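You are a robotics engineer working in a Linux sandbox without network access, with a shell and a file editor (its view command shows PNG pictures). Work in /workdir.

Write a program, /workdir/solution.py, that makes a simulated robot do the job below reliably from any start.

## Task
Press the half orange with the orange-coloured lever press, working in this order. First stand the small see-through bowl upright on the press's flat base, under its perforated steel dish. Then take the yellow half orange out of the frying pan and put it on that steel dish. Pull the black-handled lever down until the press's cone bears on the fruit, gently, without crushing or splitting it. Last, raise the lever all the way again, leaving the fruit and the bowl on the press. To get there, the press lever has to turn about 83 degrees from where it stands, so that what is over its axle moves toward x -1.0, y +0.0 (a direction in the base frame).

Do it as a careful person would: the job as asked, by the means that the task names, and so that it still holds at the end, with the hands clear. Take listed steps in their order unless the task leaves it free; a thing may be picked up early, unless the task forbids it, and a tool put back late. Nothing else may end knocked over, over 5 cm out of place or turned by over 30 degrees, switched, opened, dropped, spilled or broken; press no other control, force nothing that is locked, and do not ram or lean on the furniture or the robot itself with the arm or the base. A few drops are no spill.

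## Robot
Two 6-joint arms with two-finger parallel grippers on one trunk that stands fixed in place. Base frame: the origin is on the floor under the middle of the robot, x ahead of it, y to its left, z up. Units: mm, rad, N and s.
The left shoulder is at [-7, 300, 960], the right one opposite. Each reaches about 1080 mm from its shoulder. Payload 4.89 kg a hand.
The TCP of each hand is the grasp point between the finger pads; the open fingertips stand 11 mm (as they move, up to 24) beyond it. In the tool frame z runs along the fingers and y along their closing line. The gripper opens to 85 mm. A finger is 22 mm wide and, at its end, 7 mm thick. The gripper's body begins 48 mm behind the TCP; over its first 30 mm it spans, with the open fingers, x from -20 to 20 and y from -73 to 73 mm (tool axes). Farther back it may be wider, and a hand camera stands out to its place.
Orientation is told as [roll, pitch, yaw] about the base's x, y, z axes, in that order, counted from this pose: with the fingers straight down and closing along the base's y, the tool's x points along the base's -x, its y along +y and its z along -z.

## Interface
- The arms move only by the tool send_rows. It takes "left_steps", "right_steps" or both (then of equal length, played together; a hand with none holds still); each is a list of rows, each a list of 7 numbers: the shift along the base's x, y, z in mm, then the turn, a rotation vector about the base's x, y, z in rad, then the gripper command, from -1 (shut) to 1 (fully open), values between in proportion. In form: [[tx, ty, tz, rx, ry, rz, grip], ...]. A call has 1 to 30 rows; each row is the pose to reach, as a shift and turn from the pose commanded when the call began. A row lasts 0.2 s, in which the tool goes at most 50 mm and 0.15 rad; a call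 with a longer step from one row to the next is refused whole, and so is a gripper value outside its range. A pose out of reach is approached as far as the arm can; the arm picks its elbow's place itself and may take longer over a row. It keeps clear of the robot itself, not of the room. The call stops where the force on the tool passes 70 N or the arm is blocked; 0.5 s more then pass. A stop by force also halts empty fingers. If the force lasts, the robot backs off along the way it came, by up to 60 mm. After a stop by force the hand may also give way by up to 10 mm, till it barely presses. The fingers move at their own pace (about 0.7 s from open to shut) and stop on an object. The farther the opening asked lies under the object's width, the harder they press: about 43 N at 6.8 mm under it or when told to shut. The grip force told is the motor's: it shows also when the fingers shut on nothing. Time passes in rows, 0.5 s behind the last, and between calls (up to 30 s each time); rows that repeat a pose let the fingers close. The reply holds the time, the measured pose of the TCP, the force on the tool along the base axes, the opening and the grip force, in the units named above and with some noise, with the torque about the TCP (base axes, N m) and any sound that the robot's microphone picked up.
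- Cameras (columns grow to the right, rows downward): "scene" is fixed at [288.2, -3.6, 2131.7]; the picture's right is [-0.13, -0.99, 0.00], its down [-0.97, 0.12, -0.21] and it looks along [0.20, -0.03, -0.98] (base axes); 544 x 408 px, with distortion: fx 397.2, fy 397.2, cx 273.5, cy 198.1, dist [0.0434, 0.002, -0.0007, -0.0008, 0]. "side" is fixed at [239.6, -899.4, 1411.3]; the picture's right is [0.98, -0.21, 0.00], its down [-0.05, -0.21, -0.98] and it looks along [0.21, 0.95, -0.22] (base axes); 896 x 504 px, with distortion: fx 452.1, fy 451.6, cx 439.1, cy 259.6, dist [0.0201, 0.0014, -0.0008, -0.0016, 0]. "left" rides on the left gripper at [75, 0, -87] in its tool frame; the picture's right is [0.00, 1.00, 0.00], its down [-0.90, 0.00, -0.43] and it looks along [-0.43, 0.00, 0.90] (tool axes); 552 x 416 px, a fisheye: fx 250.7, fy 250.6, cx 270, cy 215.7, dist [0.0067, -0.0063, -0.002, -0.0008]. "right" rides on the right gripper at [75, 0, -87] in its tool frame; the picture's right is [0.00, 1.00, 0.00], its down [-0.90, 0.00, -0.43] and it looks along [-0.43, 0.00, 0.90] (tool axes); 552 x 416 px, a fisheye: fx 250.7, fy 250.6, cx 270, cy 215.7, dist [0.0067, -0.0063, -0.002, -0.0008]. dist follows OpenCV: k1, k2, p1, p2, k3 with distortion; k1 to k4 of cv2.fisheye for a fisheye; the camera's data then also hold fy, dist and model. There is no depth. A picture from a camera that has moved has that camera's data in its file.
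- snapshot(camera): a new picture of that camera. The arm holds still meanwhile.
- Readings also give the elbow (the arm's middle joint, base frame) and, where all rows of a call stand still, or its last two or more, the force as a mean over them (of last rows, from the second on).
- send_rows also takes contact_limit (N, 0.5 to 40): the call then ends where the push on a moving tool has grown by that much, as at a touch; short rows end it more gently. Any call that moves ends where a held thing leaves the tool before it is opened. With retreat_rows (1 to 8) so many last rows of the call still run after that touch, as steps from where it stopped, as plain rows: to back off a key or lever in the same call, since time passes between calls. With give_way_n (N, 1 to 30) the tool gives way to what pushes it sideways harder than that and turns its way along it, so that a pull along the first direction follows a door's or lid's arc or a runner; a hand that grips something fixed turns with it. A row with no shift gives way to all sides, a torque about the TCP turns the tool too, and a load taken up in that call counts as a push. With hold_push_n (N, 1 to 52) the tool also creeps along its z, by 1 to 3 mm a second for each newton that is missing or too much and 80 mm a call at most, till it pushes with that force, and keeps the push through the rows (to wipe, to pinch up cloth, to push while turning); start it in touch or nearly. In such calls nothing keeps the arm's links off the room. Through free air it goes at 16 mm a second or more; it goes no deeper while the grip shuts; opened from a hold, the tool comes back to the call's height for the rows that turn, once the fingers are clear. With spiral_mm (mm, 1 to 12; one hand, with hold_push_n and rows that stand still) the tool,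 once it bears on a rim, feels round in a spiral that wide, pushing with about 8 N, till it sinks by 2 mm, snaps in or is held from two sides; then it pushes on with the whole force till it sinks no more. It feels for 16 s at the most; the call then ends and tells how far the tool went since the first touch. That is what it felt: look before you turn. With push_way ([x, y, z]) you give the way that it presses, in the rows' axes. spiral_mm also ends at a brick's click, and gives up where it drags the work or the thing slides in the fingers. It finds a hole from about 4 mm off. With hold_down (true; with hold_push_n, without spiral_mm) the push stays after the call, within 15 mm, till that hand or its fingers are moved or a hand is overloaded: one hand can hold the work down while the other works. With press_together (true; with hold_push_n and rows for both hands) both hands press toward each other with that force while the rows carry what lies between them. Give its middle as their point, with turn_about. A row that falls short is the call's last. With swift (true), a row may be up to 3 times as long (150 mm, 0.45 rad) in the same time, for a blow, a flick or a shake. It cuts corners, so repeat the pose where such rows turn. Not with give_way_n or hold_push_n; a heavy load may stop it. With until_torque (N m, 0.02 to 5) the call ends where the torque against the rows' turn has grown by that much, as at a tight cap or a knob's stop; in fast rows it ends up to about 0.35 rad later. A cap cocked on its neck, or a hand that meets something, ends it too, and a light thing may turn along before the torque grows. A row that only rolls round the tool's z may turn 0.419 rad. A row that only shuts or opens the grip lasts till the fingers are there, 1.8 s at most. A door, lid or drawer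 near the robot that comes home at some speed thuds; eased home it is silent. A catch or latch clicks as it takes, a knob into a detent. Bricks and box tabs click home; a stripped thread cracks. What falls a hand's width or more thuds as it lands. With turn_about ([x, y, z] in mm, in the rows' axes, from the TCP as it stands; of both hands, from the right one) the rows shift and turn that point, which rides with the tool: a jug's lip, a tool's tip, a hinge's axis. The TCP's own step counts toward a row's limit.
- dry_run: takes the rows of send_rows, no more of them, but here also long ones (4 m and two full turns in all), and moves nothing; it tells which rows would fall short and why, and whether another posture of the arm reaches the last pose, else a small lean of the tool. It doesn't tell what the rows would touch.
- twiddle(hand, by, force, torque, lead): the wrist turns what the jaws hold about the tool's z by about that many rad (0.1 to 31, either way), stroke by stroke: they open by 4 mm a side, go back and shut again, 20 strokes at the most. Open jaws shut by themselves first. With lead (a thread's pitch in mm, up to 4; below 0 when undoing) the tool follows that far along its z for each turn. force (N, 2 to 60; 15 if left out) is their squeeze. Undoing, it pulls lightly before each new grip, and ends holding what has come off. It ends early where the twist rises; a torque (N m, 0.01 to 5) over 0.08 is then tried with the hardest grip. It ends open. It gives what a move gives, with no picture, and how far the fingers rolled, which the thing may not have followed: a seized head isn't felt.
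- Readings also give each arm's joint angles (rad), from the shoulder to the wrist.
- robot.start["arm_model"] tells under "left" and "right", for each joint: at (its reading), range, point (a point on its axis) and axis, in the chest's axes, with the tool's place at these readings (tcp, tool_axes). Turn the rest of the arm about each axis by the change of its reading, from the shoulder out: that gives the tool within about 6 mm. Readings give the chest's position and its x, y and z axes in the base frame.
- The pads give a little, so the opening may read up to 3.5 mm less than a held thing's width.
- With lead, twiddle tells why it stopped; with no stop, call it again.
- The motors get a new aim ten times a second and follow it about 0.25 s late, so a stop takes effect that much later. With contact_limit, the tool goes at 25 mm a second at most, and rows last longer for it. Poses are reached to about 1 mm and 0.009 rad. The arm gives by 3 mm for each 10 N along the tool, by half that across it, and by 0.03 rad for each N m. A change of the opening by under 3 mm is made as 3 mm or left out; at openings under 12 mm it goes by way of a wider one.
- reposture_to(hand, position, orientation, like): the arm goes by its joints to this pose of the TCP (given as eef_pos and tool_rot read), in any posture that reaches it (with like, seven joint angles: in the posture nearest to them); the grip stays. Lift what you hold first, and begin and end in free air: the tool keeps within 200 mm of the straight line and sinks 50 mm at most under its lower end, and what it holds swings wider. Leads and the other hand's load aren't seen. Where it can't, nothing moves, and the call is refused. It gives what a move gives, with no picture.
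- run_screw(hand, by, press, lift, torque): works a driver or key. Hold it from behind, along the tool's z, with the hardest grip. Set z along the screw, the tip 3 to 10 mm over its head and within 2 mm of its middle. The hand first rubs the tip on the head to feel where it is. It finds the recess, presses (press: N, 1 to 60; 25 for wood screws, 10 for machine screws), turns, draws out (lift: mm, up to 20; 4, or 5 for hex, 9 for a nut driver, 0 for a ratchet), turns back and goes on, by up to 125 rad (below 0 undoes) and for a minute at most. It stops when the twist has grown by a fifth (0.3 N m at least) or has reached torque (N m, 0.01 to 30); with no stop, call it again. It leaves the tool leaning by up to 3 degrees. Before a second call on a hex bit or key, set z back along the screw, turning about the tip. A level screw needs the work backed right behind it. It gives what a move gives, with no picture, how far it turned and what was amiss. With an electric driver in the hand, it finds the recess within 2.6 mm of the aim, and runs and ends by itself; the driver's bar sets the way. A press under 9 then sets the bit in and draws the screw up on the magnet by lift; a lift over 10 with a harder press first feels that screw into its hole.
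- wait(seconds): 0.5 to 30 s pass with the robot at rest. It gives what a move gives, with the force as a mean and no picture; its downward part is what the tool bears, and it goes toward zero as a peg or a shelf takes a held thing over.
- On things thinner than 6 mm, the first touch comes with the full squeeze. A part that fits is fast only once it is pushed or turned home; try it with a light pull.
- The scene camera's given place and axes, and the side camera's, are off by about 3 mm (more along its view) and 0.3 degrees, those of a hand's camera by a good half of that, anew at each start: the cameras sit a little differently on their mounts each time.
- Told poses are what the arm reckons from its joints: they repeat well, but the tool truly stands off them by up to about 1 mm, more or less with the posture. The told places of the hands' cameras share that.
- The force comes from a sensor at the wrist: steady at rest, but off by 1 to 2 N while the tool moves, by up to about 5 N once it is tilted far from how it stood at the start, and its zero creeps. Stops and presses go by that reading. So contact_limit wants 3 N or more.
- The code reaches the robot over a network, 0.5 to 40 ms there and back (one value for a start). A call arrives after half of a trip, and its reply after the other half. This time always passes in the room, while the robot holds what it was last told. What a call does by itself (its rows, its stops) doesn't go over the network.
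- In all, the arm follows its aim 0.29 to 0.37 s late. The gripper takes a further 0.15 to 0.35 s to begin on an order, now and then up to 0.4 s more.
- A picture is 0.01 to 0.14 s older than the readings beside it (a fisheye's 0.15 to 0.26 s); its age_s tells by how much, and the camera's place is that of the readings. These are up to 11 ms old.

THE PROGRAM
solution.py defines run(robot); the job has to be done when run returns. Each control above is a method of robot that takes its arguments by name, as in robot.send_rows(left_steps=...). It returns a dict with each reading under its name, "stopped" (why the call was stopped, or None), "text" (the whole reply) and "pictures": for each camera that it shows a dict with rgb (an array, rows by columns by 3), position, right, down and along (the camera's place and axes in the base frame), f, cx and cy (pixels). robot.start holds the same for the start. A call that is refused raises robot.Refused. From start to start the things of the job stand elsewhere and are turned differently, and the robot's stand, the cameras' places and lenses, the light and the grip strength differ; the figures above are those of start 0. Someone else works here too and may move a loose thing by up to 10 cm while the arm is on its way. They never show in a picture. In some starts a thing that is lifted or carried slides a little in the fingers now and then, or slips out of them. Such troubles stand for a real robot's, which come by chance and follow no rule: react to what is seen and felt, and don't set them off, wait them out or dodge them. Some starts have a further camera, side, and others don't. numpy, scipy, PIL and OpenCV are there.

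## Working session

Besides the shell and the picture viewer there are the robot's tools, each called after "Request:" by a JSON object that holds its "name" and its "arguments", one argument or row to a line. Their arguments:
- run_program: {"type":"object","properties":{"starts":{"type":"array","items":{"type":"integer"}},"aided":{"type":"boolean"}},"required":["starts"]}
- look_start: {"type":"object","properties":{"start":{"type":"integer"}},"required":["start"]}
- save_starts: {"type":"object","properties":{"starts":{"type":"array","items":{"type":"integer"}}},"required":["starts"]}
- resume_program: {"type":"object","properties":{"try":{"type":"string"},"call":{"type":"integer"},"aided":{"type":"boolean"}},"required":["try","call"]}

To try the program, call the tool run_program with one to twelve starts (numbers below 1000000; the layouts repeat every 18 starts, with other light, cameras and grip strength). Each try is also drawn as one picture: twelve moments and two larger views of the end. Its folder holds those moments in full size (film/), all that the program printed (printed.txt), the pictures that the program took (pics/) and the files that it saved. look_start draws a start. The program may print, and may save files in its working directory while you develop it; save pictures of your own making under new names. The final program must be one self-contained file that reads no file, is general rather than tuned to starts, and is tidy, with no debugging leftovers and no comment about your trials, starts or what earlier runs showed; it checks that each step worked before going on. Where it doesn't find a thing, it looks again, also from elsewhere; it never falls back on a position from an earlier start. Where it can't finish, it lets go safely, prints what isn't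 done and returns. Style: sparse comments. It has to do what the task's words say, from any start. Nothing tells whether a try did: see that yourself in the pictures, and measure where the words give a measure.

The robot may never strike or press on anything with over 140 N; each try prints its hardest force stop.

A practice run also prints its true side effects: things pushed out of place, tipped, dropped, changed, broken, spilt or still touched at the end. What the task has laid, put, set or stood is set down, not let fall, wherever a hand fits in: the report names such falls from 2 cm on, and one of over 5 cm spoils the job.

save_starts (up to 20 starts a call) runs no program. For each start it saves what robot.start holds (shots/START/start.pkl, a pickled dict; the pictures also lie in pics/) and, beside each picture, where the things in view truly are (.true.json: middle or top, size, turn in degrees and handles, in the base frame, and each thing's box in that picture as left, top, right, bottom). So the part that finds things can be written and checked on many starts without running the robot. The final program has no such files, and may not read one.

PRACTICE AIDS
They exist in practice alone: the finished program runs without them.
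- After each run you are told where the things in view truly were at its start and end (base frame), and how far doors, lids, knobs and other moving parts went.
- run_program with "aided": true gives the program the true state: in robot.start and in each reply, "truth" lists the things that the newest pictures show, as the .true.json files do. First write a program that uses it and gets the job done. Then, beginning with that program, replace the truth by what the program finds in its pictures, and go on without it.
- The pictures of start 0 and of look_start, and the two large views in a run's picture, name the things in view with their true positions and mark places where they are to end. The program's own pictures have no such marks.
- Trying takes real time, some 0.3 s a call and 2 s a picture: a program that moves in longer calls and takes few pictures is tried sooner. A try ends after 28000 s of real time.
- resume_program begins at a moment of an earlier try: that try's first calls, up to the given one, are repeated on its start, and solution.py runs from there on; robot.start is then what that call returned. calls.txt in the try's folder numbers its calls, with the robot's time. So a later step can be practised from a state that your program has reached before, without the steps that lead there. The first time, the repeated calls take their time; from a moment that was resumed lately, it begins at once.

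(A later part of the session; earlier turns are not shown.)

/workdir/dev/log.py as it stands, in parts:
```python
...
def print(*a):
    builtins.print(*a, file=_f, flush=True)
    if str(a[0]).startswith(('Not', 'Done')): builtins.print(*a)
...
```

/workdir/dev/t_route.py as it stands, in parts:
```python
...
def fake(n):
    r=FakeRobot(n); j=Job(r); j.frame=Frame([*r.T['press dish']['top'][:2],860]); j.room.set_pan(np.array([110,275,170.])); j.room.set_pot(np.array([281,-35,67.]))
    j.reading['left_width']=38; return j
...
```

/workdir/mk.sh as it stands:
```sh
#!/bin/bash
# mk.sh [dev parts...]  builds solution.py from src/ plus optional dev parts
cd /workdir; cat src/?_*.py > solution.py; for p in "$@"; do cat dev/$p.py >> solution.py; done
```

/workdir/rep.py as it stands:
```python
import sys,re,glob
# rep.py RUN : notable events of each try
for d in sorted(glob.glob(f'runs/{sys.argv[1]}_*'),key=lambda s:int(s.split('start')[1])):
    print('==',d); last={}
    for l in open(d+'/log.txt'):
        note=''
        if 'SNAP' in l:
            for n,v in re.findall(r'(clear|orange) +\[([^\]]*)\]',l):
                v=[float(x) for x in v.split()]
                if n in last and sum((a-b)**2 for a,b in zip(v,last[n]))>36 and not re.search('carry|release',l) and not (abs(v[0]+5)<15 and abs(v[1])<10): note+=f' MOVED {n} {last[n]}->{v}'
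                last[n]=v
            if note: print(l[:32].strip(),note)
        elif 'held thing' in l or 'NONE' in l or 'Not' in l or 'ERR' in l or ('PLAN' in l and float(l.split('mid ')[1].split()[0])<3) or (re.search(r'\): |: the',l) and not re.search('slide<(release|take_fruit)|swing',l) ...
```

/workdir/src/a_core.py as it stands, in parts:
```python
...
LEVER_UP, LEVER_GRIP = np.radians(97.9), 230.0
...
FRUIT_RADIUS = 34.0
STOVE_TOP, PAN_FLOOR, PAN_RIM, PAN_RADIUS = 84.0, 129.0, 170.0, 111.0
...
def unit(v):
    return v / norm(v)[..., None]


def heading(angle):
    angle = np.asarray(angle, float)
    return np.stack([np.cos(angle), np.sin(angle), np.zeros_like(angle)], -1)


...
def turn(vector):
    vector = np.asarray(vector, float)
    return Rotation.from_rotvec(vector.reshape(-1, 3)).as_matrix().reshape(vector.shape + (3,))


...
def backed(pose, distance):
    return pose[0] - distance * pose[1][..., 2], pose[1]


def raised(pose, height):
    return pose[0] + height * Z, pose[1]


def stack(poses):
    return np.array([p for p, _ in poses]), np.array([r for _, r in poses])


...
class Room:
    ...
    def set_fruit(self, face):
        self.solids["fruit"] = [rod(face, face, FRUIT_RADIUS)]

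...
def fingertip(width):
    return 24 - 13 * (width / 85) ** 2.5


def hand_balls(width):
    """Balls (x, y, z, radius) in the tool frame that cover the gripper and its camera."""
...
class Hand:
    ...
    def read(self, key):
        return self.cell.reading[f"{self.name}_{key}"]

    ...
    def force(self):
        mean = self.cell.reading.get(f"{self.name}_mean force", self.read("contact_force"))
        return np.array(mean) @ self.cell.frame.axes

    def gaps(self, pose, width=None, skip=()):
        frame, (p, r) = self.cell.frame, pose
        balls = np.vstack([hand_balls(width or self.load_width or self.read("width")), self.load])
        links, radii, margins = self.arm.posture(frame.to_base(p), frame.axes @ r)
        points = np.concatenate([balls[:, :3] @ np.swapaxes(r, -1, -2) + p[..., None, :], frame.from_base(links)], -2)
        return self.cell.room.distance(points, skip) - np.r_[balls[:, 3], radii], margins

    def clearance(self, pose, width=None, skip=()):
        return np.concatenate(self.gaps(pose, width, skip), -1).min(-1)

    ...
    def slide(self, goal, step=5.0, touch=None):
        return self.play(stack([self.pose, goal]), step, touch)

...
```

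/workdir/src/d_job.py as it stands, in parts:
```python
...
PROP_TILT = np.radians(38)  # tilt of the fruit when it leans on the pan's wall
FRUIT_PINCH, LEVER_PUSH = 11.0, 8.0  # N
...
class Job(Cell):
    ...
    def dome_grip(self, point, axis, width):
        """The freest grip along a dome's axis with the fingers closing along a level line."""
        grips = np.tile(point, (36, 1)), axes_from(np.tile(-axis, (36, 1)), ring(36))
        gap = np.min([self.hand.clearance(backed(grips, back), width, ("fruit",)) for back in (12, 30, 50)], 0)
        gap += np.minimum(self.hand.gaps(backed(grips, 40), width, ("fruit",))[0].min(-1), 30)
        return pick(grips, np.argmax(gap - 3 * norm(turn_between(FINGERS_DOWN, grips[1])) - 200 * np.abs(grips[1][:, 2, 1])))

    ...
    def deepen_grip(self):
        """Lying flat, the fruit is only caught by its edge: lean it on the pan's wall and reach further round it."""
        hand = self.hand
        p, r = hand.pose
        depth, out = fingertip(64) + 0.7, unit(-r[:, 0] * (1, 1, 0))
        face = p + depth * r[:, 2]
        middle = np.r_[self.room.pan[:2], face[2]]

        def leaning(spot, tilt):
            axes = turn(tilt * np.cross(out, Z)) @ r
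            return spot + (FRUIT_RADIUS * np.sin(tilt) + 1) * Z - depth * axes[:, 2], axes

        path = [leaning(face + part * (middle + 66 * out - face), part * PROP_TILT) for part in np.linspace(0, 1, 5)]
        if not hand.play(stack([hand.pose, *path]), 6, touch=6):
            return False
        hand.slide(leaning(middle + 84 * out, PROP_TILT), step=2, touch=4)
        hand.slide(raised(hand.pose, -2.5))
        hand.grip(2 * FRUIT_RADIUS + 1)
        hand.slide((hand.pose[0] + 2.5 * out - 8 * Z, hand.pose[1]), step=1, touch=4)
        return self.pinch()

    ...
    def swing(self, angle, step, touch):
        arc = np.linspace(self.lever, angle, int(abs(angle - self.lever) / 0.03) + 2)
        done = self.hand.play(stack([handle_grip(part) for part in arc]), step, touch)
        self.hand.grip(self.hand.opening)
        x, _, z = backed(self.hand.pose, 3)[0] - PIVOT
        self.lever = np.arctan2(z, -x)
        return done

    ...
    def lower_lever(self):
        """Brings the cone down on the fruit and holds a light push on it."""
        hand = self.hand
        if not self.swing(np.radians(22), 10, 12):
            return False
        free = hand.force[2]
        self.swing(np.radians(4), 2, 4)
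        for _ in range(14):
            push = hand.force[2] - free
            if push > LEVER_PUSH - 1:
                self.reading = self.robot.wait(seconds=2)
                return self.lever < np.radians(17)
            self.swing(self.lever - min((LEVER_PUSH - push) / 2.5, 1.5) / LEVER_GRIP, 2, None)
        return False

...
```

```bash
cd /workdir && python rep.py 022; grep -h HELD runs/022_*/log.txt
```

```text
== runs/022_start6
SNAP 2 left find_bowl clear  [  MOVED clear [238.1, 115.0, 32.0]->[241.5, 109.5, 18.3] MOVED orange [104.9, 280.1, 154.0]->[109.4, 275.4, 140.3]
== runs/022_start7
  PLAN [-95.6  36.1 109.7] 2.5 mid 2.5 len 120 top 110 1.1s
== runs/022_start12
  PLAN [-95.2  36.6 113.6] 2.1 mid 2.1 len 120 top 114 0.7s
== runs/022_start21
SNAP 2 left find_bowl clear  [  MOVED clear [230.1, 99.6, 12.1]->[223.2, 105.4, 25.2] MOVED orange [117.3, 268.8, 134.1]->[110.3, 274.5, 147.2]
SNAP 7 left find_fruit clear  MOVED orange [110.3, 274.5, 147.2]->[164.3, 276.5, 147.2]
== runs/022_start22
  PLAN [-95.5  36.5 110.8] 2.9 mid 2.9 len 120 top 111 0.5s
== runs/022_start23
  PLAN [-95.   36.  110.9] 2.5 mid 2.5 len 120 top 111 0.5s
== runs/022_start24
  PLAN [-93.6  40.3 109.8] 2.5 mid 2.5 len 120 top 110 0.5s
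== runs/022_start25
SNAP 3 left reach_bowl clear  MOVED clear [231.8, 107.2, 21.1]->[261.8, 106.1, 21.1]
  PLAN [-96.4  37.2 110.7] 2.9 mid 2.9 len 120 top 111 0.5s
== runs/022_start26
SNAP 2 left find_bowl clear  [  MOVED clear [227.4, 107.8, 29.4]->[229.1, 104.5, 22.2] MOVED orange [107.5, 277.1, 151.4]->[109.8, 274.2, 144.2]
  PLAN [-94.5  36.3 110.2] 1.8 mid 1.8 len 120 top 110 0.4s
== runs/022_start27
== runs/022_start28
SNAP 2 left find_bowl clear  [  MOVED clear [236.8, 111.2, 29.9]->[238.5, 106.6, 21.7] MOVED orange [109.3, 278.9, 151.9]->[111.8, 274.8, 143.7]
  PLAN [-93.9  40.3 109.5] 2.9 mid 2.9 len 120 top 110 1.0s
== runs/022_start29
  PLAN [-95.   36.5 109.9] 2.5 mid 2.5 len 120 top 110 0.4s
 90 l deepen_grip<place_fruit 26 [154.3 274.  163. ] w 61.7 0.7 F [-0.3 -2.6  0.2] ): the held thing left the tool; the comma
SNAP 7 left find_fruit clear  MOVED orange [108.7, 275.2, 145.1]->[155.7, 274.3, 145.1]
  HELD [-5.   0.5 -4.3] 6
  HELD [-6.2  0.5 -4.7] 1
  HELD [-5.8 -0.1 -5.2] 2
  HELD [-4.   0.1 -4.8] 2
  HELD [-3.4 -0.9 -4.8] 7
  HELD [-5.   0.4 -6.3] 3
  HELD [-4.7  0.  -6.3] 2
  HELD [-5.2  1.4 -3. ] 3
  HELD [-5.6 -1.  -4.3] 1
  HELD [-3.6  1.7 -4.6] 5
  HELD [-4.7  0.6 -3. ] 2
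  HELD [-5.5 -0.3 -5.8] 1
```

```bash
cd /workdir && cut -c1-150 runs/022_start26/log.txt | grep -v "^  PLAN" | sed -n 1,200p | awk '{print}' | head -190
```

```text
 7 r follow<move<survey 27 [ -39.7 -215.5  215.1] w 85.2 0.0 F [-2.7  2.6 -2.8] 
  SNAP 0 right survey clear  [227.4 107.8  29.4] t0 orange [107.5 277.1 151.4] t0 95.0
 10 l follow<move<survey 12 [ -0.7 139.9 340.1] w 85.2 0.1 F [-0.5  0.2  1.3] 
  SNAP 1 left survey clear  [227.4 107.8  29.4] t0 orange [107.5 277.1 151.4] t0 95.0
  SEE pot [284.9 -33.8  67. ] 0.0s
  SEE pan [106.  274.1 170. ] 0.3s
  SEE bowl [228.  105.1  47. ] 0.5s
  SEE pan [106.  274.1 170. ] 0.4s
  SEE fruit (array([108.9, 275.9, 129. ]), array([0., 0., 1.])) 0.0s
 14 l follow<move<look_at 10 [227.3 105.4 249.6] w 85.2 0.0 F [-0.2 -0.1  0.3] 
  FRAME [ 489.6 -109.   860.8] -0.1161854862597562 dish in it [  0.4  -1.  171.2]
  SNAP 2 left find_bowl clear  [229.1 104.5  22.2] t0 orange [109.8 274.2 144.2] t0 95.0
  SEE bowl [228.  106.4  47. ] 0.5s
 16 l grip<place_bowl 3 [228. 105. 250.] w 38.0 0.0 F [-0.1 -0.1  0.3] 
 20 l follow<move<reach_bowl 15 [172.2  87.6 109.5] w 38.0 0.0 F [ 0.5 -0.1  0.8] 
 22 l follow<move<reach_bowl 5 [161.6  87.1  91.9] w 38.0 0.0 F [0.7 0.1 0.6] 
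  FRAME [ 489.6 -109.   860.8] -0.1161854862597562 dish in it [  0.4  -1.  171.2]
  SNAP 3 left reach_bowl clear  [229.1 104.5  22.2] t0 orange [109.8 274.2 144.2] t0 95.0
  SEE bowl [228. 103.  47.] 0.7s
 25 l take_bowl<place_bowl 12 [171.1  82.2  43.1] w 38.0 0.1 F [-0.2 -0.6  0.7] 
 27 l grip<take_bowl<place_bowl 3 [171.   82.3  43.6] w 8.5 21.6 F [-0.   0.1  1.3] 
 29 l slide<carry_bowl<place_bowl 6 [172.   85.7  64.3] w 8.0 21.5 F [-0.2 -0.3  0. ] 
 40 l follow<carry_bowl<place_bowl 29 [-19.2 104.  122.3] w 8.0 22.2 F [ 0.2 -0.6  0.4] 
 46 l follow<carry_bowl<place_bowl 15 [-94.6  32.6  73. ] w 8.0 21.5 F [-0.1 -0.2  0.5] 
 49 l slide<carry_bowl<place_bowl 12 [-67.8  22.7  59.8] w 8.0 22.3 F [-0.4 -0.3  0.4] 
 51 l slide<release_bowl<place_bowl 14 [-67.3  22.2  55.2] w 8.0 22.1 F [-0.3 -0.3  1.5] : the force on the tool changed by as much
 52 l grip<release_bowl<place_bowl 3 [-67.2  22.2  55.3] w 23.5 0.0 F [-0.3 -0.4  1.2] 
 56 l follow<move<release_bowl 9 [-102.3   37.7  102.1] w 23.5 0.1 F [-0.3 -0.5  0.8] 
 57 l follow<move<release_bowl 3 [-94.6  36.1 110.7] w 23.5 0.0 F [-1.  -0.7  1.3] 
 59 l follow<move<look_at 6 [-146.8   63.4  198.2] w 23.5 0.0 F [-0.4 -0.6  1.4] 
  SNAP 4 left find_bowl clear  [-11.6   2.   36.2] t0 orange [109.8 274.2 144.2] t0 95.0
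  SEE bowl [-15.2   1.7  61. ] 0.5s
 64 l follow<move<look_at 16 [ 95.7 331.7 279.8] w 23.5 0.1 F [-0.2 -0.9  0.6] 
  SNAP 5 left find_fruit clear  [-11.6   2.   36.2] t0 orange [109.8 274.2 144.2] t0 95.0
  SEE pan [108. 274. 170.] 0.4s
  SEE fruit (array([108.4, 273.9, 129. ]), array([0., 0., 1.])) 0.0s
 66 l grip<take_fruit<place_fruit 3 [ 95.7 331.4 278.9] w 85.2 0.1 F [ 0.  -0.6  0.5] 
 69 l follow<move<take_fruit 13 [109.2 273.8 189.1] w 85.2 0.1 F [ 0.1 -0.2  0.2] 
  SNAP 6 left take_fruit clear  [-11.6   2.   36.2] t0 orange [109.8 274.2 144.2] t0 95.0
  SEE pan [108.2 276.  170. ] 0.4s
  SEE fruit (array([109.3, 275.4, 129. ]), array([0., 0., 1.])) 0.0s
 72 l take_fruit<place_fruit 7 [109.2 275.2 162.9] w 85.2 0.0 F [-0.2 -0.1  0.2] 
 73 l grip<take_fruit<place_fruit 3 [109.2 275.2 162.9] w 76.0 0.1 F [-0.1 -0.2  0.4] 
 78 l slide<take_fruit<place_fruit 29 [109.5 275.4 142.9] w 76.5 0.2 F [-0.3 -0.4  0.8] ): the force on the tool changed by as muc
 80 l slide<take_fruit<place_fruit 2 [109.2 275.3 144.7] w 76.5 0.0 F [-0.3 -0.4 -0.1] 
 81 l grip<pinch<take_fruit<place_fruit 3 [109.4 275.1 146.4] w 64.8 10.2 F [-0.2 -0.7  2.4] 
 87 l deepen_grip<place_fruit 26 [162.2 276.1 163.4] w 64.8 9.2 F [-1.  -0.6  0.5] 
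 90 l slide<deepen_grip<place_fruit 11 [181.  275.9 164.4] w 64.8 8.8 F [-0.5 -0.1  0.2] 
 91 l slide<deepen_grip<place_fruit 2 [181.1 275.7 162.4] w 64.8 9.5 F [ 0.  -0.2  3.3] 
 93 l grip<deepen_grip<place_fruit 3 [181.2 275.8 161.6] w 69.2 0.0 F [-0.7 -0.4  1.7] 
 95 l slide<deepen_grip<place_fruit 10 [183.6 275.8 153.6] w 69.2 0.1 F [-0.9 -0.5  1.3] 
 97 l grip<pinch<deepen_grip<place_fruit 3 [183.6 276.5 154.2] w 65.2 9.7 F [-1.6 -0.9  1.9] 
 103 l lift_fruit<place_fruit 29 [132.1 276.  172.6] w 65.2 9.4 F [-0.2 -0.  -0.5] 
 105 l lift_fruit<place_fruit 3 [128.8 275.9 173.5] w 65.2 9.2 F [ 0.3 -0.6 -0.7] 
 106 l follow<move<carry_fruit 3 [122.  268.1 183.4] w 65.2 8.7 F [-0.1 -0.2 -0.8] 
 111 l follow<move<carry_fruit 20 [  8.   75.5 238.8] w 65.2 8.7 F [ 0.2  0.  -0.4] 
 115 l follow<move<carry_fruit 11 [ -0.2   0.  203.9] w 65.2 8.5 F [-0.4 -0.3 -0.7] 
  SNAP 7 left carry_fruit clear  [-11.6   2.   36.2] t0 orange [  3.4  -3.  210.2] t2 95.0
  HELD [-4.7  0.  -6.3] 2
  SEE held_fruit [  4.1  -2.2 191.7] 0.0s
 116 l slide<carry_fruit<place_fruit 2 [ -4.6   2.5 203.2] w 65.2 8.8 F [ 0.3 -1.  -0.2] 
 119 l slide<release_fruit<place_fruit 18 [ -4.2   2.5 189.9] w 65.2 8.2 F [ 0.3 -0.6  1.1] ): the force on the tool changed by as muc
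 121 l grip<release_fruit<place_fruit 3 [ -4.    2.2 190.4] w 76.8 0.0 F [ 1.2 -1.6  0.5] 
 123 l slide<release_fruit<place_fruit 9 [ -4.3   2.3 228. ] w 76.0 0.0 F [ 0.2 -0.2 -0.1] 
 125 l follow<move<look_at 6 [-25.6  -5.9 251. ] w 76.0 0.1 F [-0.4 -0.5  0. ] 
 128 l follow<move<look_at 8 [-16.5 -52.6 322.5] w 76.0 0.1 F [-0.3 -0.6  0.4] 
  SNAP 8 left find_fruit clear  [-11.6   2.   36.2] t0 orange [ -1.6  -1.  187.2] t0 95.0
  SEE pan None 0.3s
  SEE fruit (array([ -0.9,  -0.2, 172. ]), array([0., 0., 1.])) 0.0s
  SNAP 9 right press clear  [-11.6   2.   36.2] t0 orange [ -1.6  -1.  187.2] t0 95.0
  SEE bowl [-13.1   3.4  61. ] 0.4s
  SNAP 10 right find_lever clear  [-11.6   2.   36.2] t0 orange [ -1.6  -1.  187.2] t0 95.0
  SEE lever 98.5 0.0s
 130 l grip<take_lever<press 3 [-16.5 -52.6 322.6] w 70.0 0.0 F [-0.1 -0.3  0.3] 
 134 l follow<move<take_lever 14 [100.6  51.  470.7] w 70.0 0.0 F [-0.4 -1.8  1.2] 
 137 l slide<take_lever<press 14 [107.7  -3.1 444.6] w 70.0 0.0 F [-0.1 -1.3  1.5] 
 139 l grip<take_lever<press 3 [107.7  -3.  444.6] w 34.0 0.1 F [-0.2 -1.1  1.5] 
 148 l swing<lower_lever<press 29 [-88.9  -2.4 378.3] w 34.0 0.3 F [-1.1 -2.1  1.2] 
 152 l swing<lower_lever<press 13 [-136.6   -2.6  304.5] w 34.5 1.1 F [-2.2 -2.5  1. ] 
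 154 l grip<swing<lower_lever<press 3 [-136.6   -2.6  304.4] w 34.5 1.0 F [-2.3 -2.5  0.8] 
 158 l swing<lower_lever<press 29 [-144.    -3.   282.7] w 34.8 1.2 F [-1.  -2.4 -0.9] ): the force on the tool changed by as muc
 159 l grip<swing<lower_lever<press 3 [-144.1   -2.9  283.1] w 34.8 2.0 F [-1.3 -2.2 -1.3] 
 160 l swing<lower_lever<press 2 [-144.2   -3.2  281.9] w 34.5 0.7 F [-2.1 -2.1  0.9] 
 161 l grip<swing<lower_lever<press 3 [-144.2   -3.2  281.8] w 34.5 0.7 F [-2.2 -2.5  0.8] 
 162 l swing<lower_lever<press 2 [-144.8   -2.7  280.3] w 34.5 1.8 F [-1.9 -2.   0.9] 
 163 l grip<swing<lower_lever<press 3 [-144.8   -2.7  280.3] w 34.5 1.5 F [-2.  -2.1  0.6] 
 164 l swing<lower_lever<press 2 [-145.    -2.6  279.2] w 34.5 0.8 F [-1.8 -2.8  0.7] 
 166 l grip<swing<lower_lever<press 3 [-145.    -2.6  279.1] w 34.5 0.6 F [-1.4 -2.4  0.5] 
 166 l swing<lower_lever<press 2 [-145.3   -2.6  277.7] w 34.5 0.9 F [-1.7 -2.   0.8] 
 168 l grip<swing<lower_lever<press 3 [-145.3   -2.6  277.6] w 34.5 0.6 F [-1.8 -2.1  0.6] 
 169 l swing<lower_lever<press 2 [-145.6   -2.7  276.5] w 34.5 1.2 F [-1.5 -2.5  0.8] 
 170 l grip<swing<lower_lever<press 3 [-145.6   -2.7  276.3] w 34.5 1.1 F [-1.7 -2.5  0.5] 
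 171 l swing<lower_lever<press 2 [-146.1   -3.4  274.7] w 34.5 0.7 F [-2.1 -2.8  0.5] 
 172 l grip<swing<lower_lever<press 3 [-146.1   -3.4  274.7] w 34.5 1.5 F [-2.1 -2.9  0.3] 
 173 l swing<lower_lever<press 2 [-146.7   -2.6  273.5] w 34.5 0.1 F [-1.6 -2.4  0.6] 
 175 l grip<swing<lower_lever<press 3 [-146.7   -2.6  273.4] w 34.5 1.1 F [-1.7 -2.6  0.4] 
 176 l swing<lower_lever<press 2 [-146.9   -2.6  272.4] w 34.5 0.7 F [-1.7 -3.   1.3] 
 177 l grip<swing<lower_lever<press 3 [-146.9   -2.6  272.3] w 34.5 0.7 F [-1.8 -2.9  1. ] 
 178 l swing<lower_lever<press 2 [-146.9   -2.6  271.1] w 34.0 0.4 F [-1.4 -2.5  1.3] 
 179 l grip<swing<lower_lever<press 3 [-146.9   -2.6  271.1] w 34.0 0.3 F [-1.2 -2.6  1.2] 
 180 l swing<lower_lever<press 2 [-147.9   -2.1  269.1] w 34.0 0.0 F [-1.2 -2.3  1.7] 
 181 l grip<swing<lower_lever<press 3 [-147.9   -2.1  269.1] w 34.0 0.1 F [-1.3 -2.4  1.6] 
 182 l swing<lower_lever<press 2 [-148.2   -3.   268.1] w 34.0 0.0 F [-1.4 -2.7  1.7] 
 184 l grip<swing<lower_lever<press 3 [-148.2   -3.   268.2] w 34.0 0.2 F [-1.3 -2.5  1.9] 
 185 l swing<lower_lever<press 2 [-148.6   -2.9  266. ] w 34.0 0.0 F [-1.3 -2.3  2.1] 
 186 l grip<swing<lower_lever<press 3 [-148.5   -2.9  266. ] w 34.0 0.1 F [-1.3 -2.4  2. ] 
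 187 l swing<lower_lever<press 2 [-148.1   -2.9  265. ] w 34.0 0.1 F [-1.3 -2.6  1.8] 
 188 l grip<swing<lower_lever<press 3 [-148.1   -2.9  265. ] w 34.0 0.1 F [-1.2 -2.6  1.9] 
 189 l swing<lower_lever<press 2 [-148.7   -2.6  263.5] w 34.5 1.2 F [-1.4 -2.   4. ] 
 190 l grip<swing<lower_lever<press 3 [-148.7   -2.6  263.3] w 34.5 0.9 F [-1.4 -2.4  4.3] 
 196 l swing<raise_lever<press 27 [-130.5   -3.2  316.5] w 34.8 1.3 F [-2.7 -3.8 -1.3] 
 198 l grip<swing<raise_lever<press 3 [-130.5   -3.2  316.6] w 34.8 1.6 F [-2.2 -3.6 -1. ] 
 207 l swing<raise_lever<press 29 [ 34.   -2.9 443.2] w 34.5 0.7 F [-2.2 -2.7  1.9] 
 210 l swing<raise_lever<press 9 [ 93.6  -2.6 446.4] w 34.0 0.6 F [-0.7 -2.2  1.7] 
 212 l grip<swing<raise_lever<press 3 [ 93.6  -2.6 446.4] w 34.0 0.1 F [-0.3 -2.2  1.1] 
 215 l swing<raise_lever<press 20 [109.7  -3.  445. ] w 34.5 0.5 F [-1.5 -2.6  1.9] ): the force on the tool changed by as muc
 216 l grip<swing<raise_lever<press 3 [109.6  -3.  444.8] w 34.5 0.2 F [-1.3 -2.5  1.9] 
 218 l grip<raise_lever<press 3 [109.6  -3.  444.8] w 70.5 0.1 F [-0.6 -2.3  1.3] 
 222 l slide<raise_lever<press 16 [102.3  59.3 475.3] w 70.5 0.0 F [ 0.3 -2.7  1.3] 
  SNAP 11 right find_lever clear  [-11.6   2.   36.2] t0 orange [ -1.6   0.  187.2] t0 95.0
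  SEE lever 98.2 0.0s
 225 l follow<move<look_at 15 [-37.  -31.1 326. ] w 70.5 0.0 F [ 0.  -0.5  0.3] 
  SNAP 12 left find_fruit clear  [-11.6   2.   36.2] t0 orange [ -1.6   0.  187.2] t0 95.0
  SEE pan None 0.5s
  SEE fruit (array([ -1.4,  -1.2, 172. ]), array([0., 0., 1.])) 0.0s
  SNAP 13 right press clear  [-11.6   2.   36.2] t0 orange [ -1.6   0.  187.2] t0 95.0
  SEE bowl [-13.    3.4  61. ] 0.7s
  SNAP 14 right find_lever clear  [-11.6   2.   36.2] t0 orange [ -1.6   0.  187.2] t0 95.0
  SEE lever 98.4 0.0s
 228 l grip<take_lever<press 3 [-37.1 -31.1 326.1] w 70.5 0.0 F [ 0.1 -0.5  0.3] 
 232 l follow<move<take_lever 15 [100.5  50.7 470.2] w 70.5 0.0 F [ 0.  -1.8  1.6] 
 235 l slide<take_lever<press 13 [106.9  -2.4 444.7] w 70.5 0.0 F [ 0.  -1.8  1.5] 
 237 l grip<take_lever<press 3 [106.9  -2.4 444.7] w 34.5 0.0 F [-0.1 -1.8  1.2] 
 246 l swing<lower_lever<press 29 [-88.3  -2.2 378.4] w 34.5 0.8 F [-1.1 -2.   1.7] 
 250 l swing<lower_lever<press 13 [-137.6   -2.3  303.7] w 34.8 0.7 F [-2.  -2.   0.6] 
 252 l grip<swing<lower_lever<press 3 [-137.6   -2.3  303.8] w 34.8 1.0 F [-2.5 -2.1  0.2] 
 258 l swing<lower_lever<press 29 [-148.4   -2.4  263.1] w 34.5 0.1 F [-1.4 -2.4  1.5] 
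 259 l swing<lower_lever<press 20 [-148.8   -2.5  263.1] w 34.8 1.4 F [ 0.3 -2.   3.4] : the force on the tool changed by as much
 260 l grip<swing<lower_lever<press 3 [-148.8   -2.5  263.1] w 34.8 0.7 F [-0.1 -2.   3.4] 
 262 l swing<lower_lever<press 2 [-148.9   -2.2  262. ] w 35.2 1.4 F [ 1.  -3.3  5.2] 
 263 l grip<swing<lower_lever<press 3 [-148.9   -2.1  261.9] w 34.8 2.0 F [ 0.8 -3.2  5.2] 
 264 l swing<lower_lever<press 2 [-149.2   -2.4  260.8] w 35.5 3.1 F [0.4 0.1 6.9] 
 265 l grip<swing<lower_lever<press 3 [-149.2   -2.4  260.8] w 35.5 2.6 F [0.2 0.2 6.9] 
 266 l swing<lower_lever<press 2 [-149.2   -2.4  260.8] w 35.5 2.8 F [0.3 0.6 6.7] 
 267 l grip<swing<lower_lever<press 3 [-149.3   -2.4  260.7] w 35.5 2.1 F [0.2 0.3 6.8] 
 268 l swing<lower_lever<press 2 [-149.4   -2.3  260. ] w 35.5 2.7 F [ 0.7 -2.8  7.8] 
 270 l grip<swing<lower_lever<press 3 [-149.4   -2.3  260. ] w 35.5 2.9 F [ 0.7 -3.   8. ] 
 278 l swing<raise_lever<press 27 [-132.7   -2.7  312.4] w 34.8 1.8 F [-2.2 -4.2 -0.9] 
 279 l grip<swing<raise_lever<press 3 [-132.7   -2.7  312.5] w 34.8 1.4 F [-2.1 -3.9 -0.9] 
 288 l swing<raise_lever<press 29 [ 28.2  -2.5 442.3] w 34.8 0.8 F [-2.2 -2.4  1.7] 
 292 l swing<raise_lever<press 10 [ 94.   -2.5 445.8] w 34.5 0.7 F [-0.9 -1.7  1.3] 
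 293 l grip<swing<raise_lever<press 3 [ 93.9  -2.6 445.9] w 34.5 0.1 F [-0.5 -1.8  1.3] 
 296 l swing<raise_lever<press 19 [109.9  -2.8 444.9] w 34.5 0.9 F [-1.4 -1.8  0.9] ): the force on the tool changed by as muc
 298 l grip<swing<raise_lever<press 3 [110.1  -2.5 445. ] w 34.8 1.5 F [-1.8 -3.   1.3] 
 300 l grip<raise_lever<press 3 [110.3  -2.3 444.9] w 70.8 0.1 F [-0.5 -2.1  1.5] 
 303 l slide<raise_lever<press 16 [103.8  60.1 475.3] w 70.8 0.0 F [-0.1 -1.9  1.2] 
  SNAP 15 right find_lever clear  [-11.6   2.   36.2] t0 orange [ -3.6   0.  187.2] t0 95.0
  SEE lever 98.2 0.0s
 307 l follow<move<look_at 16 [-38.3 -32.4 325.6] w 70.8 0.2 F [ 0.  -0.3  0.8] 
  SNAP 16 left find_fruit clear  [-11.6   2.   36.2] t0 orange [ -3.6   0.  187.2] t0 95.0
  SEE pan None 0.5s
  SEE fruit (array([ -2.6,  -1.4, 172. ]), array([0., 0., 1.])) 0.0s
 311 l follow<move<look_at 10 [-64.1 114.1 223.7] w 70.8 0.0 F [ 0.5 -1.5  1.5] 
  SNAP 17 left find_bowl clear  [-11.6   2.   36.2] t0 orange [ -3.6   0.  187.2] t0 95.0
  SEE bowl [-9.5  4.  61. ] 0.8s
 316 l follow<move<withdraw 20 [-119.7  120.7  329.3] w 70.8 0.1 F [ 0.2 -0.5  0.3] 
```

View /workdir/runs/022_start26/film.png

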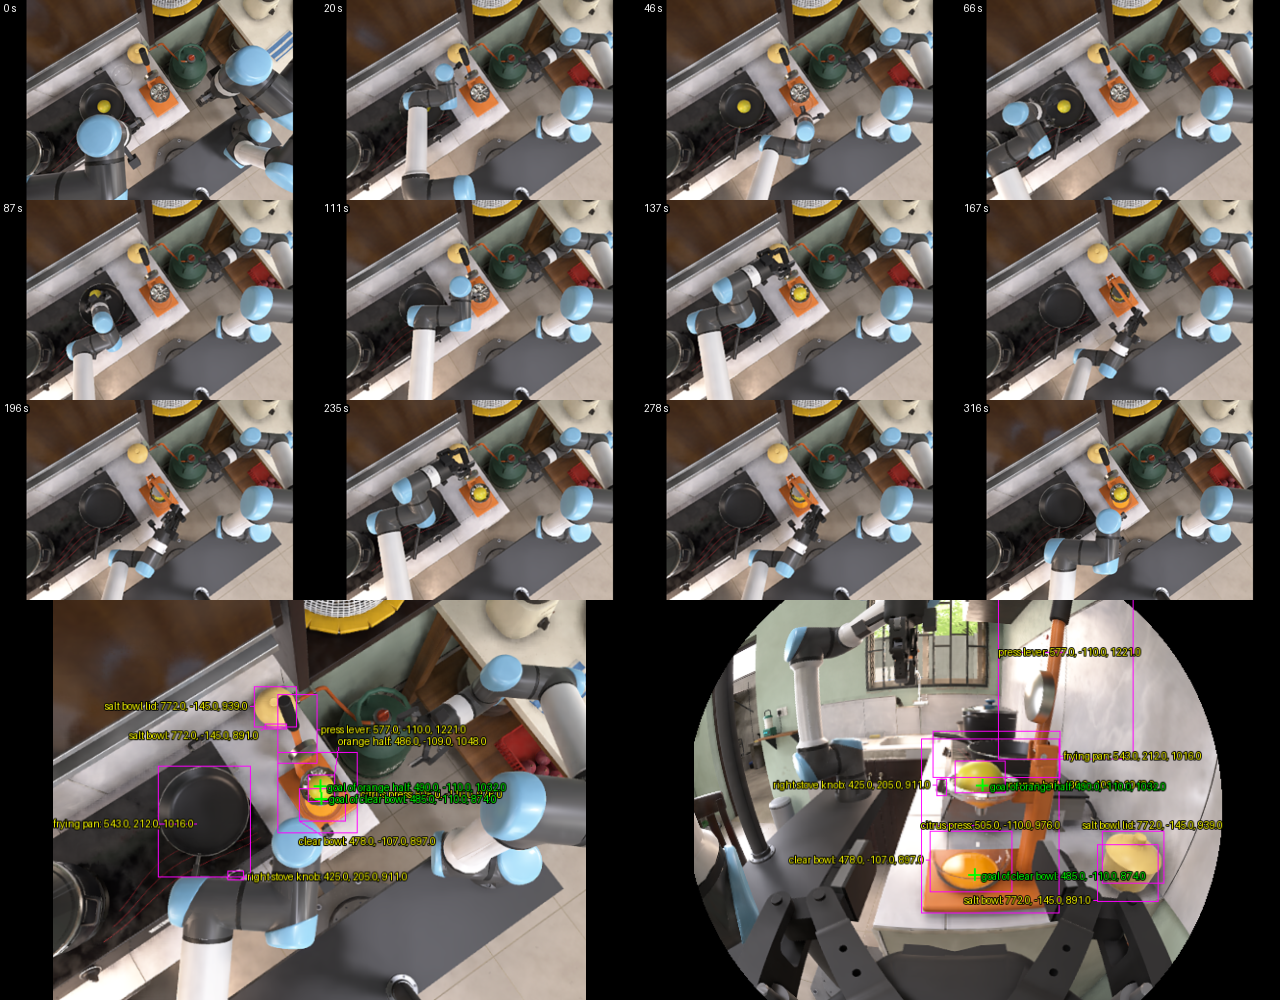

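```bash
cd /workdir && for s in 6 7 12 21 22 23 24 25 26 27 28 29; do echo "$s: $(grep -c ' swing<lower' runs/022_start$s/log.txt) lower, $(grep -c 'pinch<' runs/022_start$s/log.txt) pinch; $(grep -E 'grip<swing<lower' runs/022_start$s/log.txt | sed -n '1p;$p' | sed 's/.*press 3//' | tr '\n' ' ')"; done; grep -E "pinch<|deepen|SNAP" runs/022_start21/log.txt | cut -c1-140 | sed -n 6,32p
```

```text
6: 10 lower, 2 pinch;  [-136.4   -2.8  303.6] w 34.0 0.1 F [ 1.5 -1.3 -1.6]   [-149.5   -2.8  256.2] w 34.8 3.7 F [ 5.3 -1.6  7.1]  
7: 7 lower, 2 pinch;  [-137.2   -3.4  303.4] w 34.7 1.2 F [ 0.1 -2.8 -4.3]   [-149.3   -3.7  261.9] w 35.3 2.9 F [ 1.5 -2.6  3.1]  
12: 7 lower, 2 pinch;  [-137.5   -3.4  303.6] w 34.7 1.2 F [-0.7 -1.7 -2. ]   [-149.4   -3.5  261.3] w 35.3 2.9 F [ 3.9 -0.1  5.2]  
21: 7 lower, 9 pinch;  [-137.1   -3.1  303.1] w 34.3 1.0 F [-3.8  4.9 -7.1]   [-148.7   -3.5  263.2] w 34.7 2.9 F [-2.4  5.7  0.8]  
22: 6 lower, 2 pinch;  [-137.    -2.9  303.9] w 34.4 1.2 F [-0.3 -1.  -2.9]   [-148.9   -2.9  261.4] w 35.2 3.2 F [ 3.2 -0.7  4.6]  
23: 10 lower, 2 pinch;  [-137.1   -2.6  304.2] w 34.4 0.8 F [-2.  -0.7 -2.9]   [-150.    -2.6  261.2] w 35.2 3.7 F [0.9 0.6 5.5]  
24: 7 lower, 2 pinch;  [-136.9   -3.1  303.9] w 34.4 0.4 F [-0.8 -0.1  1.3]   [-149.2   -2.6  262.8] w 35.3 3.2 F [ 0.  -1.   9.1]  
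25: 5 lower, 2 pinch;  [-137.4   -3.2  303. ] w 34.4 1.3 F [-0.2 -1.1 -2.7]   [-149.5   -3.1  261.4] w 34.4 1.9 F [ 0.6 -1.1  4.5]  
26: 25 lower, 2 pinch;  [-136.6   -2.6  304.4] w 34.5 1.0 F [-2.3 -2.5  0.8]   [-149.4   -2.3  260. ] w 35.5 2.9 F [ 0.7 -3.   8. ]  
27: 7 lower, 6 pinch;  [-136.6   -2.9  303.8] w 34.5 0.9 F [-0.5  3.2 -0.8]   [-149.2   -2.9  261.2] w 34.8 2.7 F [0.9 3.  6.5]  
28: 9 lower, 2 pinch;  [-137.    -2.   303.5] w 34.1 1.4 F [-0.3  2.6  2.9]   [-149.5   -2.1  260.9] w 34.8 3.2 F [ 2.7  2.4 10.8]  
29: 9 lower, 7 pinch;  [-137.    -2.8  303.6] w 34.1 1.0 F [-4.5 -4.5 -1.1]   [-149.6   -3.1  261.8] w 34.3 2.7 F [-0.4 -5.3  7.5]  
  SNAP 5 left find_fruit clear  [-12.9   2.6  39.2] t0 orange [110.3 274.5 147.2] t0 95.0
  SNAP 6 left take_fruit clear  [-12.9   2.6  39.2] t0 orange [110.3 274.5 147.2] t0 95.0
 81 l grip<pinch<take_fruit<place_fruit 3 [109.8 276.4 149.1] w 64.4 11.1 F [-0.7  0.5  2.2] 
 87 l deepen_grip<place_fruit 26 [163.7 276.4 165.7] w 64.4 10.0 F [ 0.4  0.6 -4.3] 
 90 l slide<deepen_grip<place_fruit 10 [181.1 277.1 167.2] w 64.4 10.3 F [ 0.   0.6 -4.3] 
 91 l slide<deepen_grip<place_fruit 2 [181.2 276.9 165.2] w 64.4 10.0 F [ 0.6  0.4 -3.4] 
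 92 l grip<deepen_grip<place_fruit 3 [181.2 276.9 165.2] w 69.4 0.0 F [ 0.5  0.6 -3.1] 
 95 l slide<deepen_grip<place_fruit 10 [184.1 276.8 156.8] w 69.4 0.0 F [ 1.4  0.9 -3.2] 
 97 l grip<pinch<deepen_grip<place_fruit 3 [184.1 276.8 156.8] w 61.6 0.1 F [ 1.2  0.7 -3. ] 
 98 l grip<pinch<deepen_grip<place_fruit 3 [184.1 276.8 156.8] w 68.6 0.0 F [ 1.2  0.7 -2.9] 
 100 l grip<pinch<deepen_grip<place_fruit 3 [184.1 276.8 156.8] w 57.7 0.2 F [ 1.2  0.7 -2.9] 
 102 l grip<pinch<deepen_grip<place_fruit 3 [184.1 276.8 156.8] w 64.7 0.0 F [ 1.2  0.7 -2.9] 
  SNAP 7 left find_fruit clear  [-12.9   2.6  39.2] t0 orange [164.3 276.5 147.2] t0 95.0
  SNAP 8 left take_fruit clear  [-12.9   2.6  39.2] t0 orange [164.3 276.5 147.2] t0 95.0
 125 l grip<pinch<take_fruit<place_fruit 3 [164.3 278.  149.2] w 64.4 11.7 F [-0.3  0.1  2.6] 
 130 l deepen_grip<place_fruit 24 [167.9 277.1 166.1] w 64.4 10.1 F [ 1.   0.9 -3.8] 
 133 l slide<deepen_grip<place_fruit 11 [186.9 276.3 167.5] w 64.4 10.1 F [ 0.8  1.3 -3.6] 
 134 l slide<deepen_grip<place_fruit 2 [186.9 276.3 167. ] w 64.4 10.5 F [1.2 1.2 1.1] 
 136 l grip<deepen_grip<place_fruit 3 [186.8 276.3 167. ] w 69.4 0.1 F [ 1.1  1.3 -2.6] 
 139 l slide<deepen_grip<place_fruit 10 [189.1 276.1 157.3] w 69.4 0.1 F [ 0.   0.9 -1.4] 
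 140 l grip<pinch<deepen_grip<place_fruit 3 [189.1 276.1 157.3] w 64.7 13.5 F [-0.3  1.  -0.5] 
 142 l grip<pinch<deepen_grip<place_fruit 3 [188.9 276.2 156.5] w 68.2 0.1 F [ 1.1  0.7 -2. ] 
 144 l grip<pinch<deepen_grip<place_fruit 3 [189.2 276.1 157.1] w 65.1 10.6 F [ 1.   0.8 -1.7] 
  SNAP 9 left carry_fruit clear  [-12.9   2.6  39.2] t0 orange [  5.1  -3.4 208.2] t1 95.0
  SNAP 10 left find_fruit clear  [-12.9   2.6  39.2] t0 orange [ -1.9   1.6 190.2] t0 95.0
  SNAP 11 right press clear  [-12.9   2.6  39.2] t0 orange [ -1.9   1.6 190.2] t0 95.0
  SNAP 12 right find_lever clear  [-12.9   2.6  39.2] t0 orange [ -1.9   1.6 190.2] t0 95.0
```

```bash
cd /workdir && python - <<'EOF'
s=open('src/d_job.py').read()
def rep(a,b):
    global s
    assert s.count(a)==1,(s.count(a),a)
    s=s.replace(a,b)
rep("""        self.swing(np.radians(4), 2, 4)
        for _ in range(14):
""","""        for _ in range(20):
""")
rep("""            self.swing(self.lever - min((LEVER_PUSH - push) / 2.5, 1.5) / LEVER_GRIP, 2, None)
""","""            if push < 2 and self.lever > np.radians(13.5):
                self.swing(np.radians(4), 2, 4)
            else:
                self.swing(self.lever - min((LEVER_PUSH - push) / 2.5, 1.5) / LEVER_GRIP, 2, None)
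""")
rep("""        hand.slide(raised(hand.pose, -2.5))
""","""        free = hand.force[2]
        for _ in range(3):
            hand.slide(raised(hand.pose, -1.5))
            if hand.force[2] > free + 1.2:
                break
""")
open('src/d_job.py','w').write(s)
EOF
./mk.sh; cat dev/t_route.py | head -40
```

```text
exec(open('/workdir/dev/data.py').read())
class FakeRobot:
    def __init__(s,n):
        s.start=pickle.load(open(f'/workdir/shots/{n}/start.pkl','rb')); s.T={}
        for f in glob.glob(f'/workdir/shots/{n}/pics/*.true.json'):
            for t in json.load(open(f))['things']: s.T[t['name']]=t
def fake(n):
    r=FakeRobot(n); j=Job(r); j.frame=Frame([*r.T['press dish']['top'][:2],860]); j.room.set_pan(np.array([110,275,170.])); j.room.set_pot(np.array([281,-35,67.]))
    j.reading['left_width']=38; return j
def test(n,xy,z=47):
    j=fake(n); j.bowl=np.array([*xy,z],float); j.room.set_bowl(j.bowl); t=time.time(); out=[]
    for o in j.bowl_grips():
        r=j.bowl_route(o); g=j.hand.clearance(rim_grip(j.bowl,*o),38,('counter','base','bowl'))
        if not r: out.append(f"[{np.degrees(o[0]):.0f} s{o[2]:.0f} NONE]"); continue
        path,place,load=r
        with j.hand.carrying('bowl',load,8): c=j.hand.clearance(path)
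        up=rim_grip(j.bowl,*o[:3],WALL_LEAN)[1][2]; tilt=np.degrees(np.arccos((path[1]@up)[:,2].clip(-1,1))).max()
        out.append(f"[{np.degrees(o[0]):.0f} sw{np.degrees(o[1]):.0f} s{o[2]:.0f} g{g:.0f} | clr {c.min():.0f} mid {c[8:-8].min() if len(c)>17 else 0:.0f} top {path[0][:,2].max():.0f} len {len(c)*5} tilt {tilt:.0f} end {np.degrees(np.arctan2(place[0][1],place[0][0])):.0f}]"); break
    print(n,j.frame.origin[:2],xy,*out,f'{time.time()-t:.1f}s',flush=True)
if __name__=='__main__':
    for n in (8,13):
        for xy in [(284,111),(250,105),(229,105),(208,105),(190,108),(172,105),(189,75),(179,61),(170,40),(168,75),(200,60),(220,75),(250,85)]: test(n,xy)
        for xy in [(-40,25),(-10,35),(-45,-20),(20,55),(0,-30)]: test(n,xy,61)
```

```bash
cd /workdir && head -12 dev/data.py; cat > dev/t_prop.py <<'EOF'
__name__='x'
exec(open('/workdir/dev/t_route.py').read())
def prop(n,xy):
    j=fake(n); h=j.hand; j.reading['left_width']=64
    j.fruit,j.dome=np.array([110+xy[0],275+xy[1],PAN_FLOOR]),Z; j.room.set_fruit(j.fruit)
    g=j.dome_grip(j.fruit+fingertip(76)*Z,Z,85); p,r=g
    c0=[h.clearance(backed(g,b),w,('fruit',)) for b,w in ((8,76),(20,85),(45,85))]
    depth,out=fingertip(64)+.7,unit(-r[:,0]*(1,1,0)); face=j.fruit; middle=np.r_[j.room.pan[:2],face[2]]
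    def leaning(spot,tilt):
        axes=turn(tilt*np.cross(out,Z))@r
        return spot+(FRUIT_RADIUS*np.sin(tilt)+1)*Z-depth*axes[:,2],axes
    path=[leaning(face+part*(middle+66*out-face),part*PROP_TILT) for part in np.linspace(0,1,9)]+[leaning(middle+84*out,PROP_TILT)]
    path=raised(stack(path),0); G,M=h.gaps(path,64,('fruit',))
    B=hand_balls(64); fing=np.r_[B[:,3]==4,np.zeros(16,bool)]
    print(n,xy,'out %.0f'%np.degrees(np.arctan2(out[1],out[0])),'grip',np.round(c0),'prop body %.0f limits %.0f'%(G[:,~fing].min(),M.min()), 'ball',np.argmin(G[:,~fing].min(0)))
for n in (8,13,12):
    for xy in [(0,0),(30,0),(0,30),(0,-30),(-30,0)]+[tuple(np.round(57*heading(a)[:2])) for a in np.radians(range(0,360,45))]: prop(n,xy)
EOF
python dev/t_prop.py
```

```text
import sys,glob,pickle,json,time,os
for f in sorted(glob.glob('/workdir/src/?_*.py')): exec(compile(open(f).read(),f,'exec'))
np.set_printoptions(suppress=True,precision=1,linewidth=200)
def runs(pat='01[12]'):
    return sorted(glob.glob(f'/workdir/runs/{pat}_start*'),key=lambda s:(s.split('/')[-1][:3],int(s.split('start')[1])))
def entries(d):
    L=pickle.load(open(d+'/log.pkl','rb')); dish=[l['truth']['press dish']['top'] for l in L if 'press dish' in l['truth']][0]; fr=Frame([*dish[:2],860]); out=[]
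    for i,l in enumerate(L):
        if 'png' not in l: continue
        p=dict(l['pic'],rgb=cv2.imdecode(l['png'],1)); l['picture']=p; l['view']=View(p,fr); l['true_frame']=fr; l['tag']=d.split('/')[-1].replace('start','')+f':{i}'
        T=l['truth']; b=T.get('clear bowl'); o=T.get('orange half')
        l['bowl']=b and fr.from_base(np.array(b['centre'])+23.5*Z); l['btilt']=b and b['tilt']
8 (0, 0) out -0 grip [ 8. 23. 48.] prop body 27 limits 183 ball 19
8 (30, 0) out -0 grip [ 8. 23. 44.] prop body 27 limits 183 ball 19
8 (0, 30) out -50 grip [ 8. 20. 33.] prop body 5 limits 175 ball 47
8 (0, -30) out -50 grip [ 8. 20. 33.] prop body 5 limits 175 ball 47
8 (-30, 0) out -0 grip [ 8. 23. 40.] prop body 24 limits 183 ball 19
8 (np.float64(57.0), np.float64(0.0)) out -0 grip [ 8. 14. 27.] prop body 18 limits 183 ball 9
8 (np.float64(40.0), np.float64(40.0)) out 40 grip [ 6. 12. 25.] prop body 16 limits 151 ball 24
8 (np.float64(0.0), np.float64(57.0)) out -90 grip [ 8. 14. 26.] prop body 18 limits 132 ball 13
8 (np.float64(-40.0), np.float64(40.0)) out -40 grip [ 6. 12. 25.] prop body 13 limits 178 ball 47
8 (np.float64(-57.0), np.float64(0.0)) out -0 grip [ 8. 14. 19.] prop body 11 limits 183 ball 28
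8 (np.float64(-40.0), np.float64(-40.0)) out 40 grip [ 6. 12. 25.] prop body 16 limits 151 ball 13
8 (np.float64(-0.0), np.float64(-57.0)) out -90 grip [ 8. 14. 27.] prop body 18 limits 132 ball 9
8 (np.float64(40.0), np.float64(-40.0)) out -40 grip [ 6. 12. 25.] prop body 13 limits 178 ball 47
13 (0, 0) out -0 grip [ 8. 23. 48.] prop body 27 limits 149 ball 19
13 (30, 0) out -0 grip [ 8. 23. 44.] prop body 27 limits 124 ball 19
13 (0, 30) out -50 grip [ 8. 20. 33.] prop body 0 limits 160 ball 47
13 (0, -30) out -50 grip [ 8. 20. 33.] prop body 0 limits 136 ball 47
13 (-30, 0) out -0 grip [ 8. 23. 40.] prop body 24 limits 173 ball 19
13 (np.float64(57.0), np.float64(0.0)) out -0 grip [ 8. 14. 27.] prop body 18 limits 101 ball 9
13 (np.float64(40.0), np.float64(40.0)) out 40 grip [ 6. 12. 25.] prop body 16 limits 130 ball 24
13 (np.float64(0.0), np.float64(57.0)) out -90 grip [ 8. 14. 26.] prop body 17 limits 133 ball 47
13 (np.float64(-40.0), np.float64(40.0)) out -40 grip [ 6. 12. 25.] prop body 10 limits 197 ball 47
13 (np.float64(-57.0), np.float64(0.0)) out -0 grip [ 8. 14. 19.] prop body 11 limits 195 ball 28
13 (np.float64(-40.0), np.float64(-40.0)) out 40 grip [ 6. 12. 25.] prop body 16 limits 150 ball 13
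13 (np.float64(-0.0), np.float64(-57.0)) out -90 grip [ 8. 14. 27.] prop body 17 limits 125 ball 47
13 (np.float64(40.0), np.float64(-40.0)) out -40 grip [ 6. 12. 25.] prop body 10 limits 99 ball 47
12 (0, 0) out -0 grip [ 8. 23. 48.] prop body 27 limits 168 ball 19
12 (30, 0) out -0 grip [ 8. 23. 44.] prop body 27 limits 144 ball 19
12 (0, 30) out -50 grip [ 8. 20. 33.] prop body -5 limits 181 ball 47
12 (0, -30) out -50 grip [ 8. 20. 33.] prop body -5 limits 153 ball 47
12 (-30, 0) out -0 grip [ 8. 23. 40.] prop body 24 limits 191 ball 19
12 (np.float64(57.0), np.float64(0.0)) out -0 grip [ 8. 14. 27.] prop body 18 limits 122 ball 9
12 (np.float64(40.0), np.float64(40.0)) out 40 grip [ 6. 12. 25.] prop body 16 limits 144 ball 24
12 (np.float64(0.0), np.float64(57.0)) out -90 grip [ 8. 14. 26.] prop body 8 limits 135 ball 47
12 (np.float64(-40.0), np.float64(40.0)) out -40 grip [ 6. 12. 25.] prop body 5 limits 215 ball 47
12 (np.float64(-57.0), np.float64(0.0)) out -0 grip [ 8. 14. 19.] prop body 11 limits 211 ball 28
12 (np.float64(-40.0), np.float64(-40.0)) out 40 grip [ 6. 12. 25.] prop body 16 limits 144 ball 13
12 (np.float64(-0.0), np.float64(-57.0)) out -90 grip [ 8. 14. 27.] prop body 8 limits 135 ball 47
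12 (np.float64(40.0), np.float64(-40.0)) out -40 grip [ 6. 12. 25.] prop body 5 limits 117 ball 47
```

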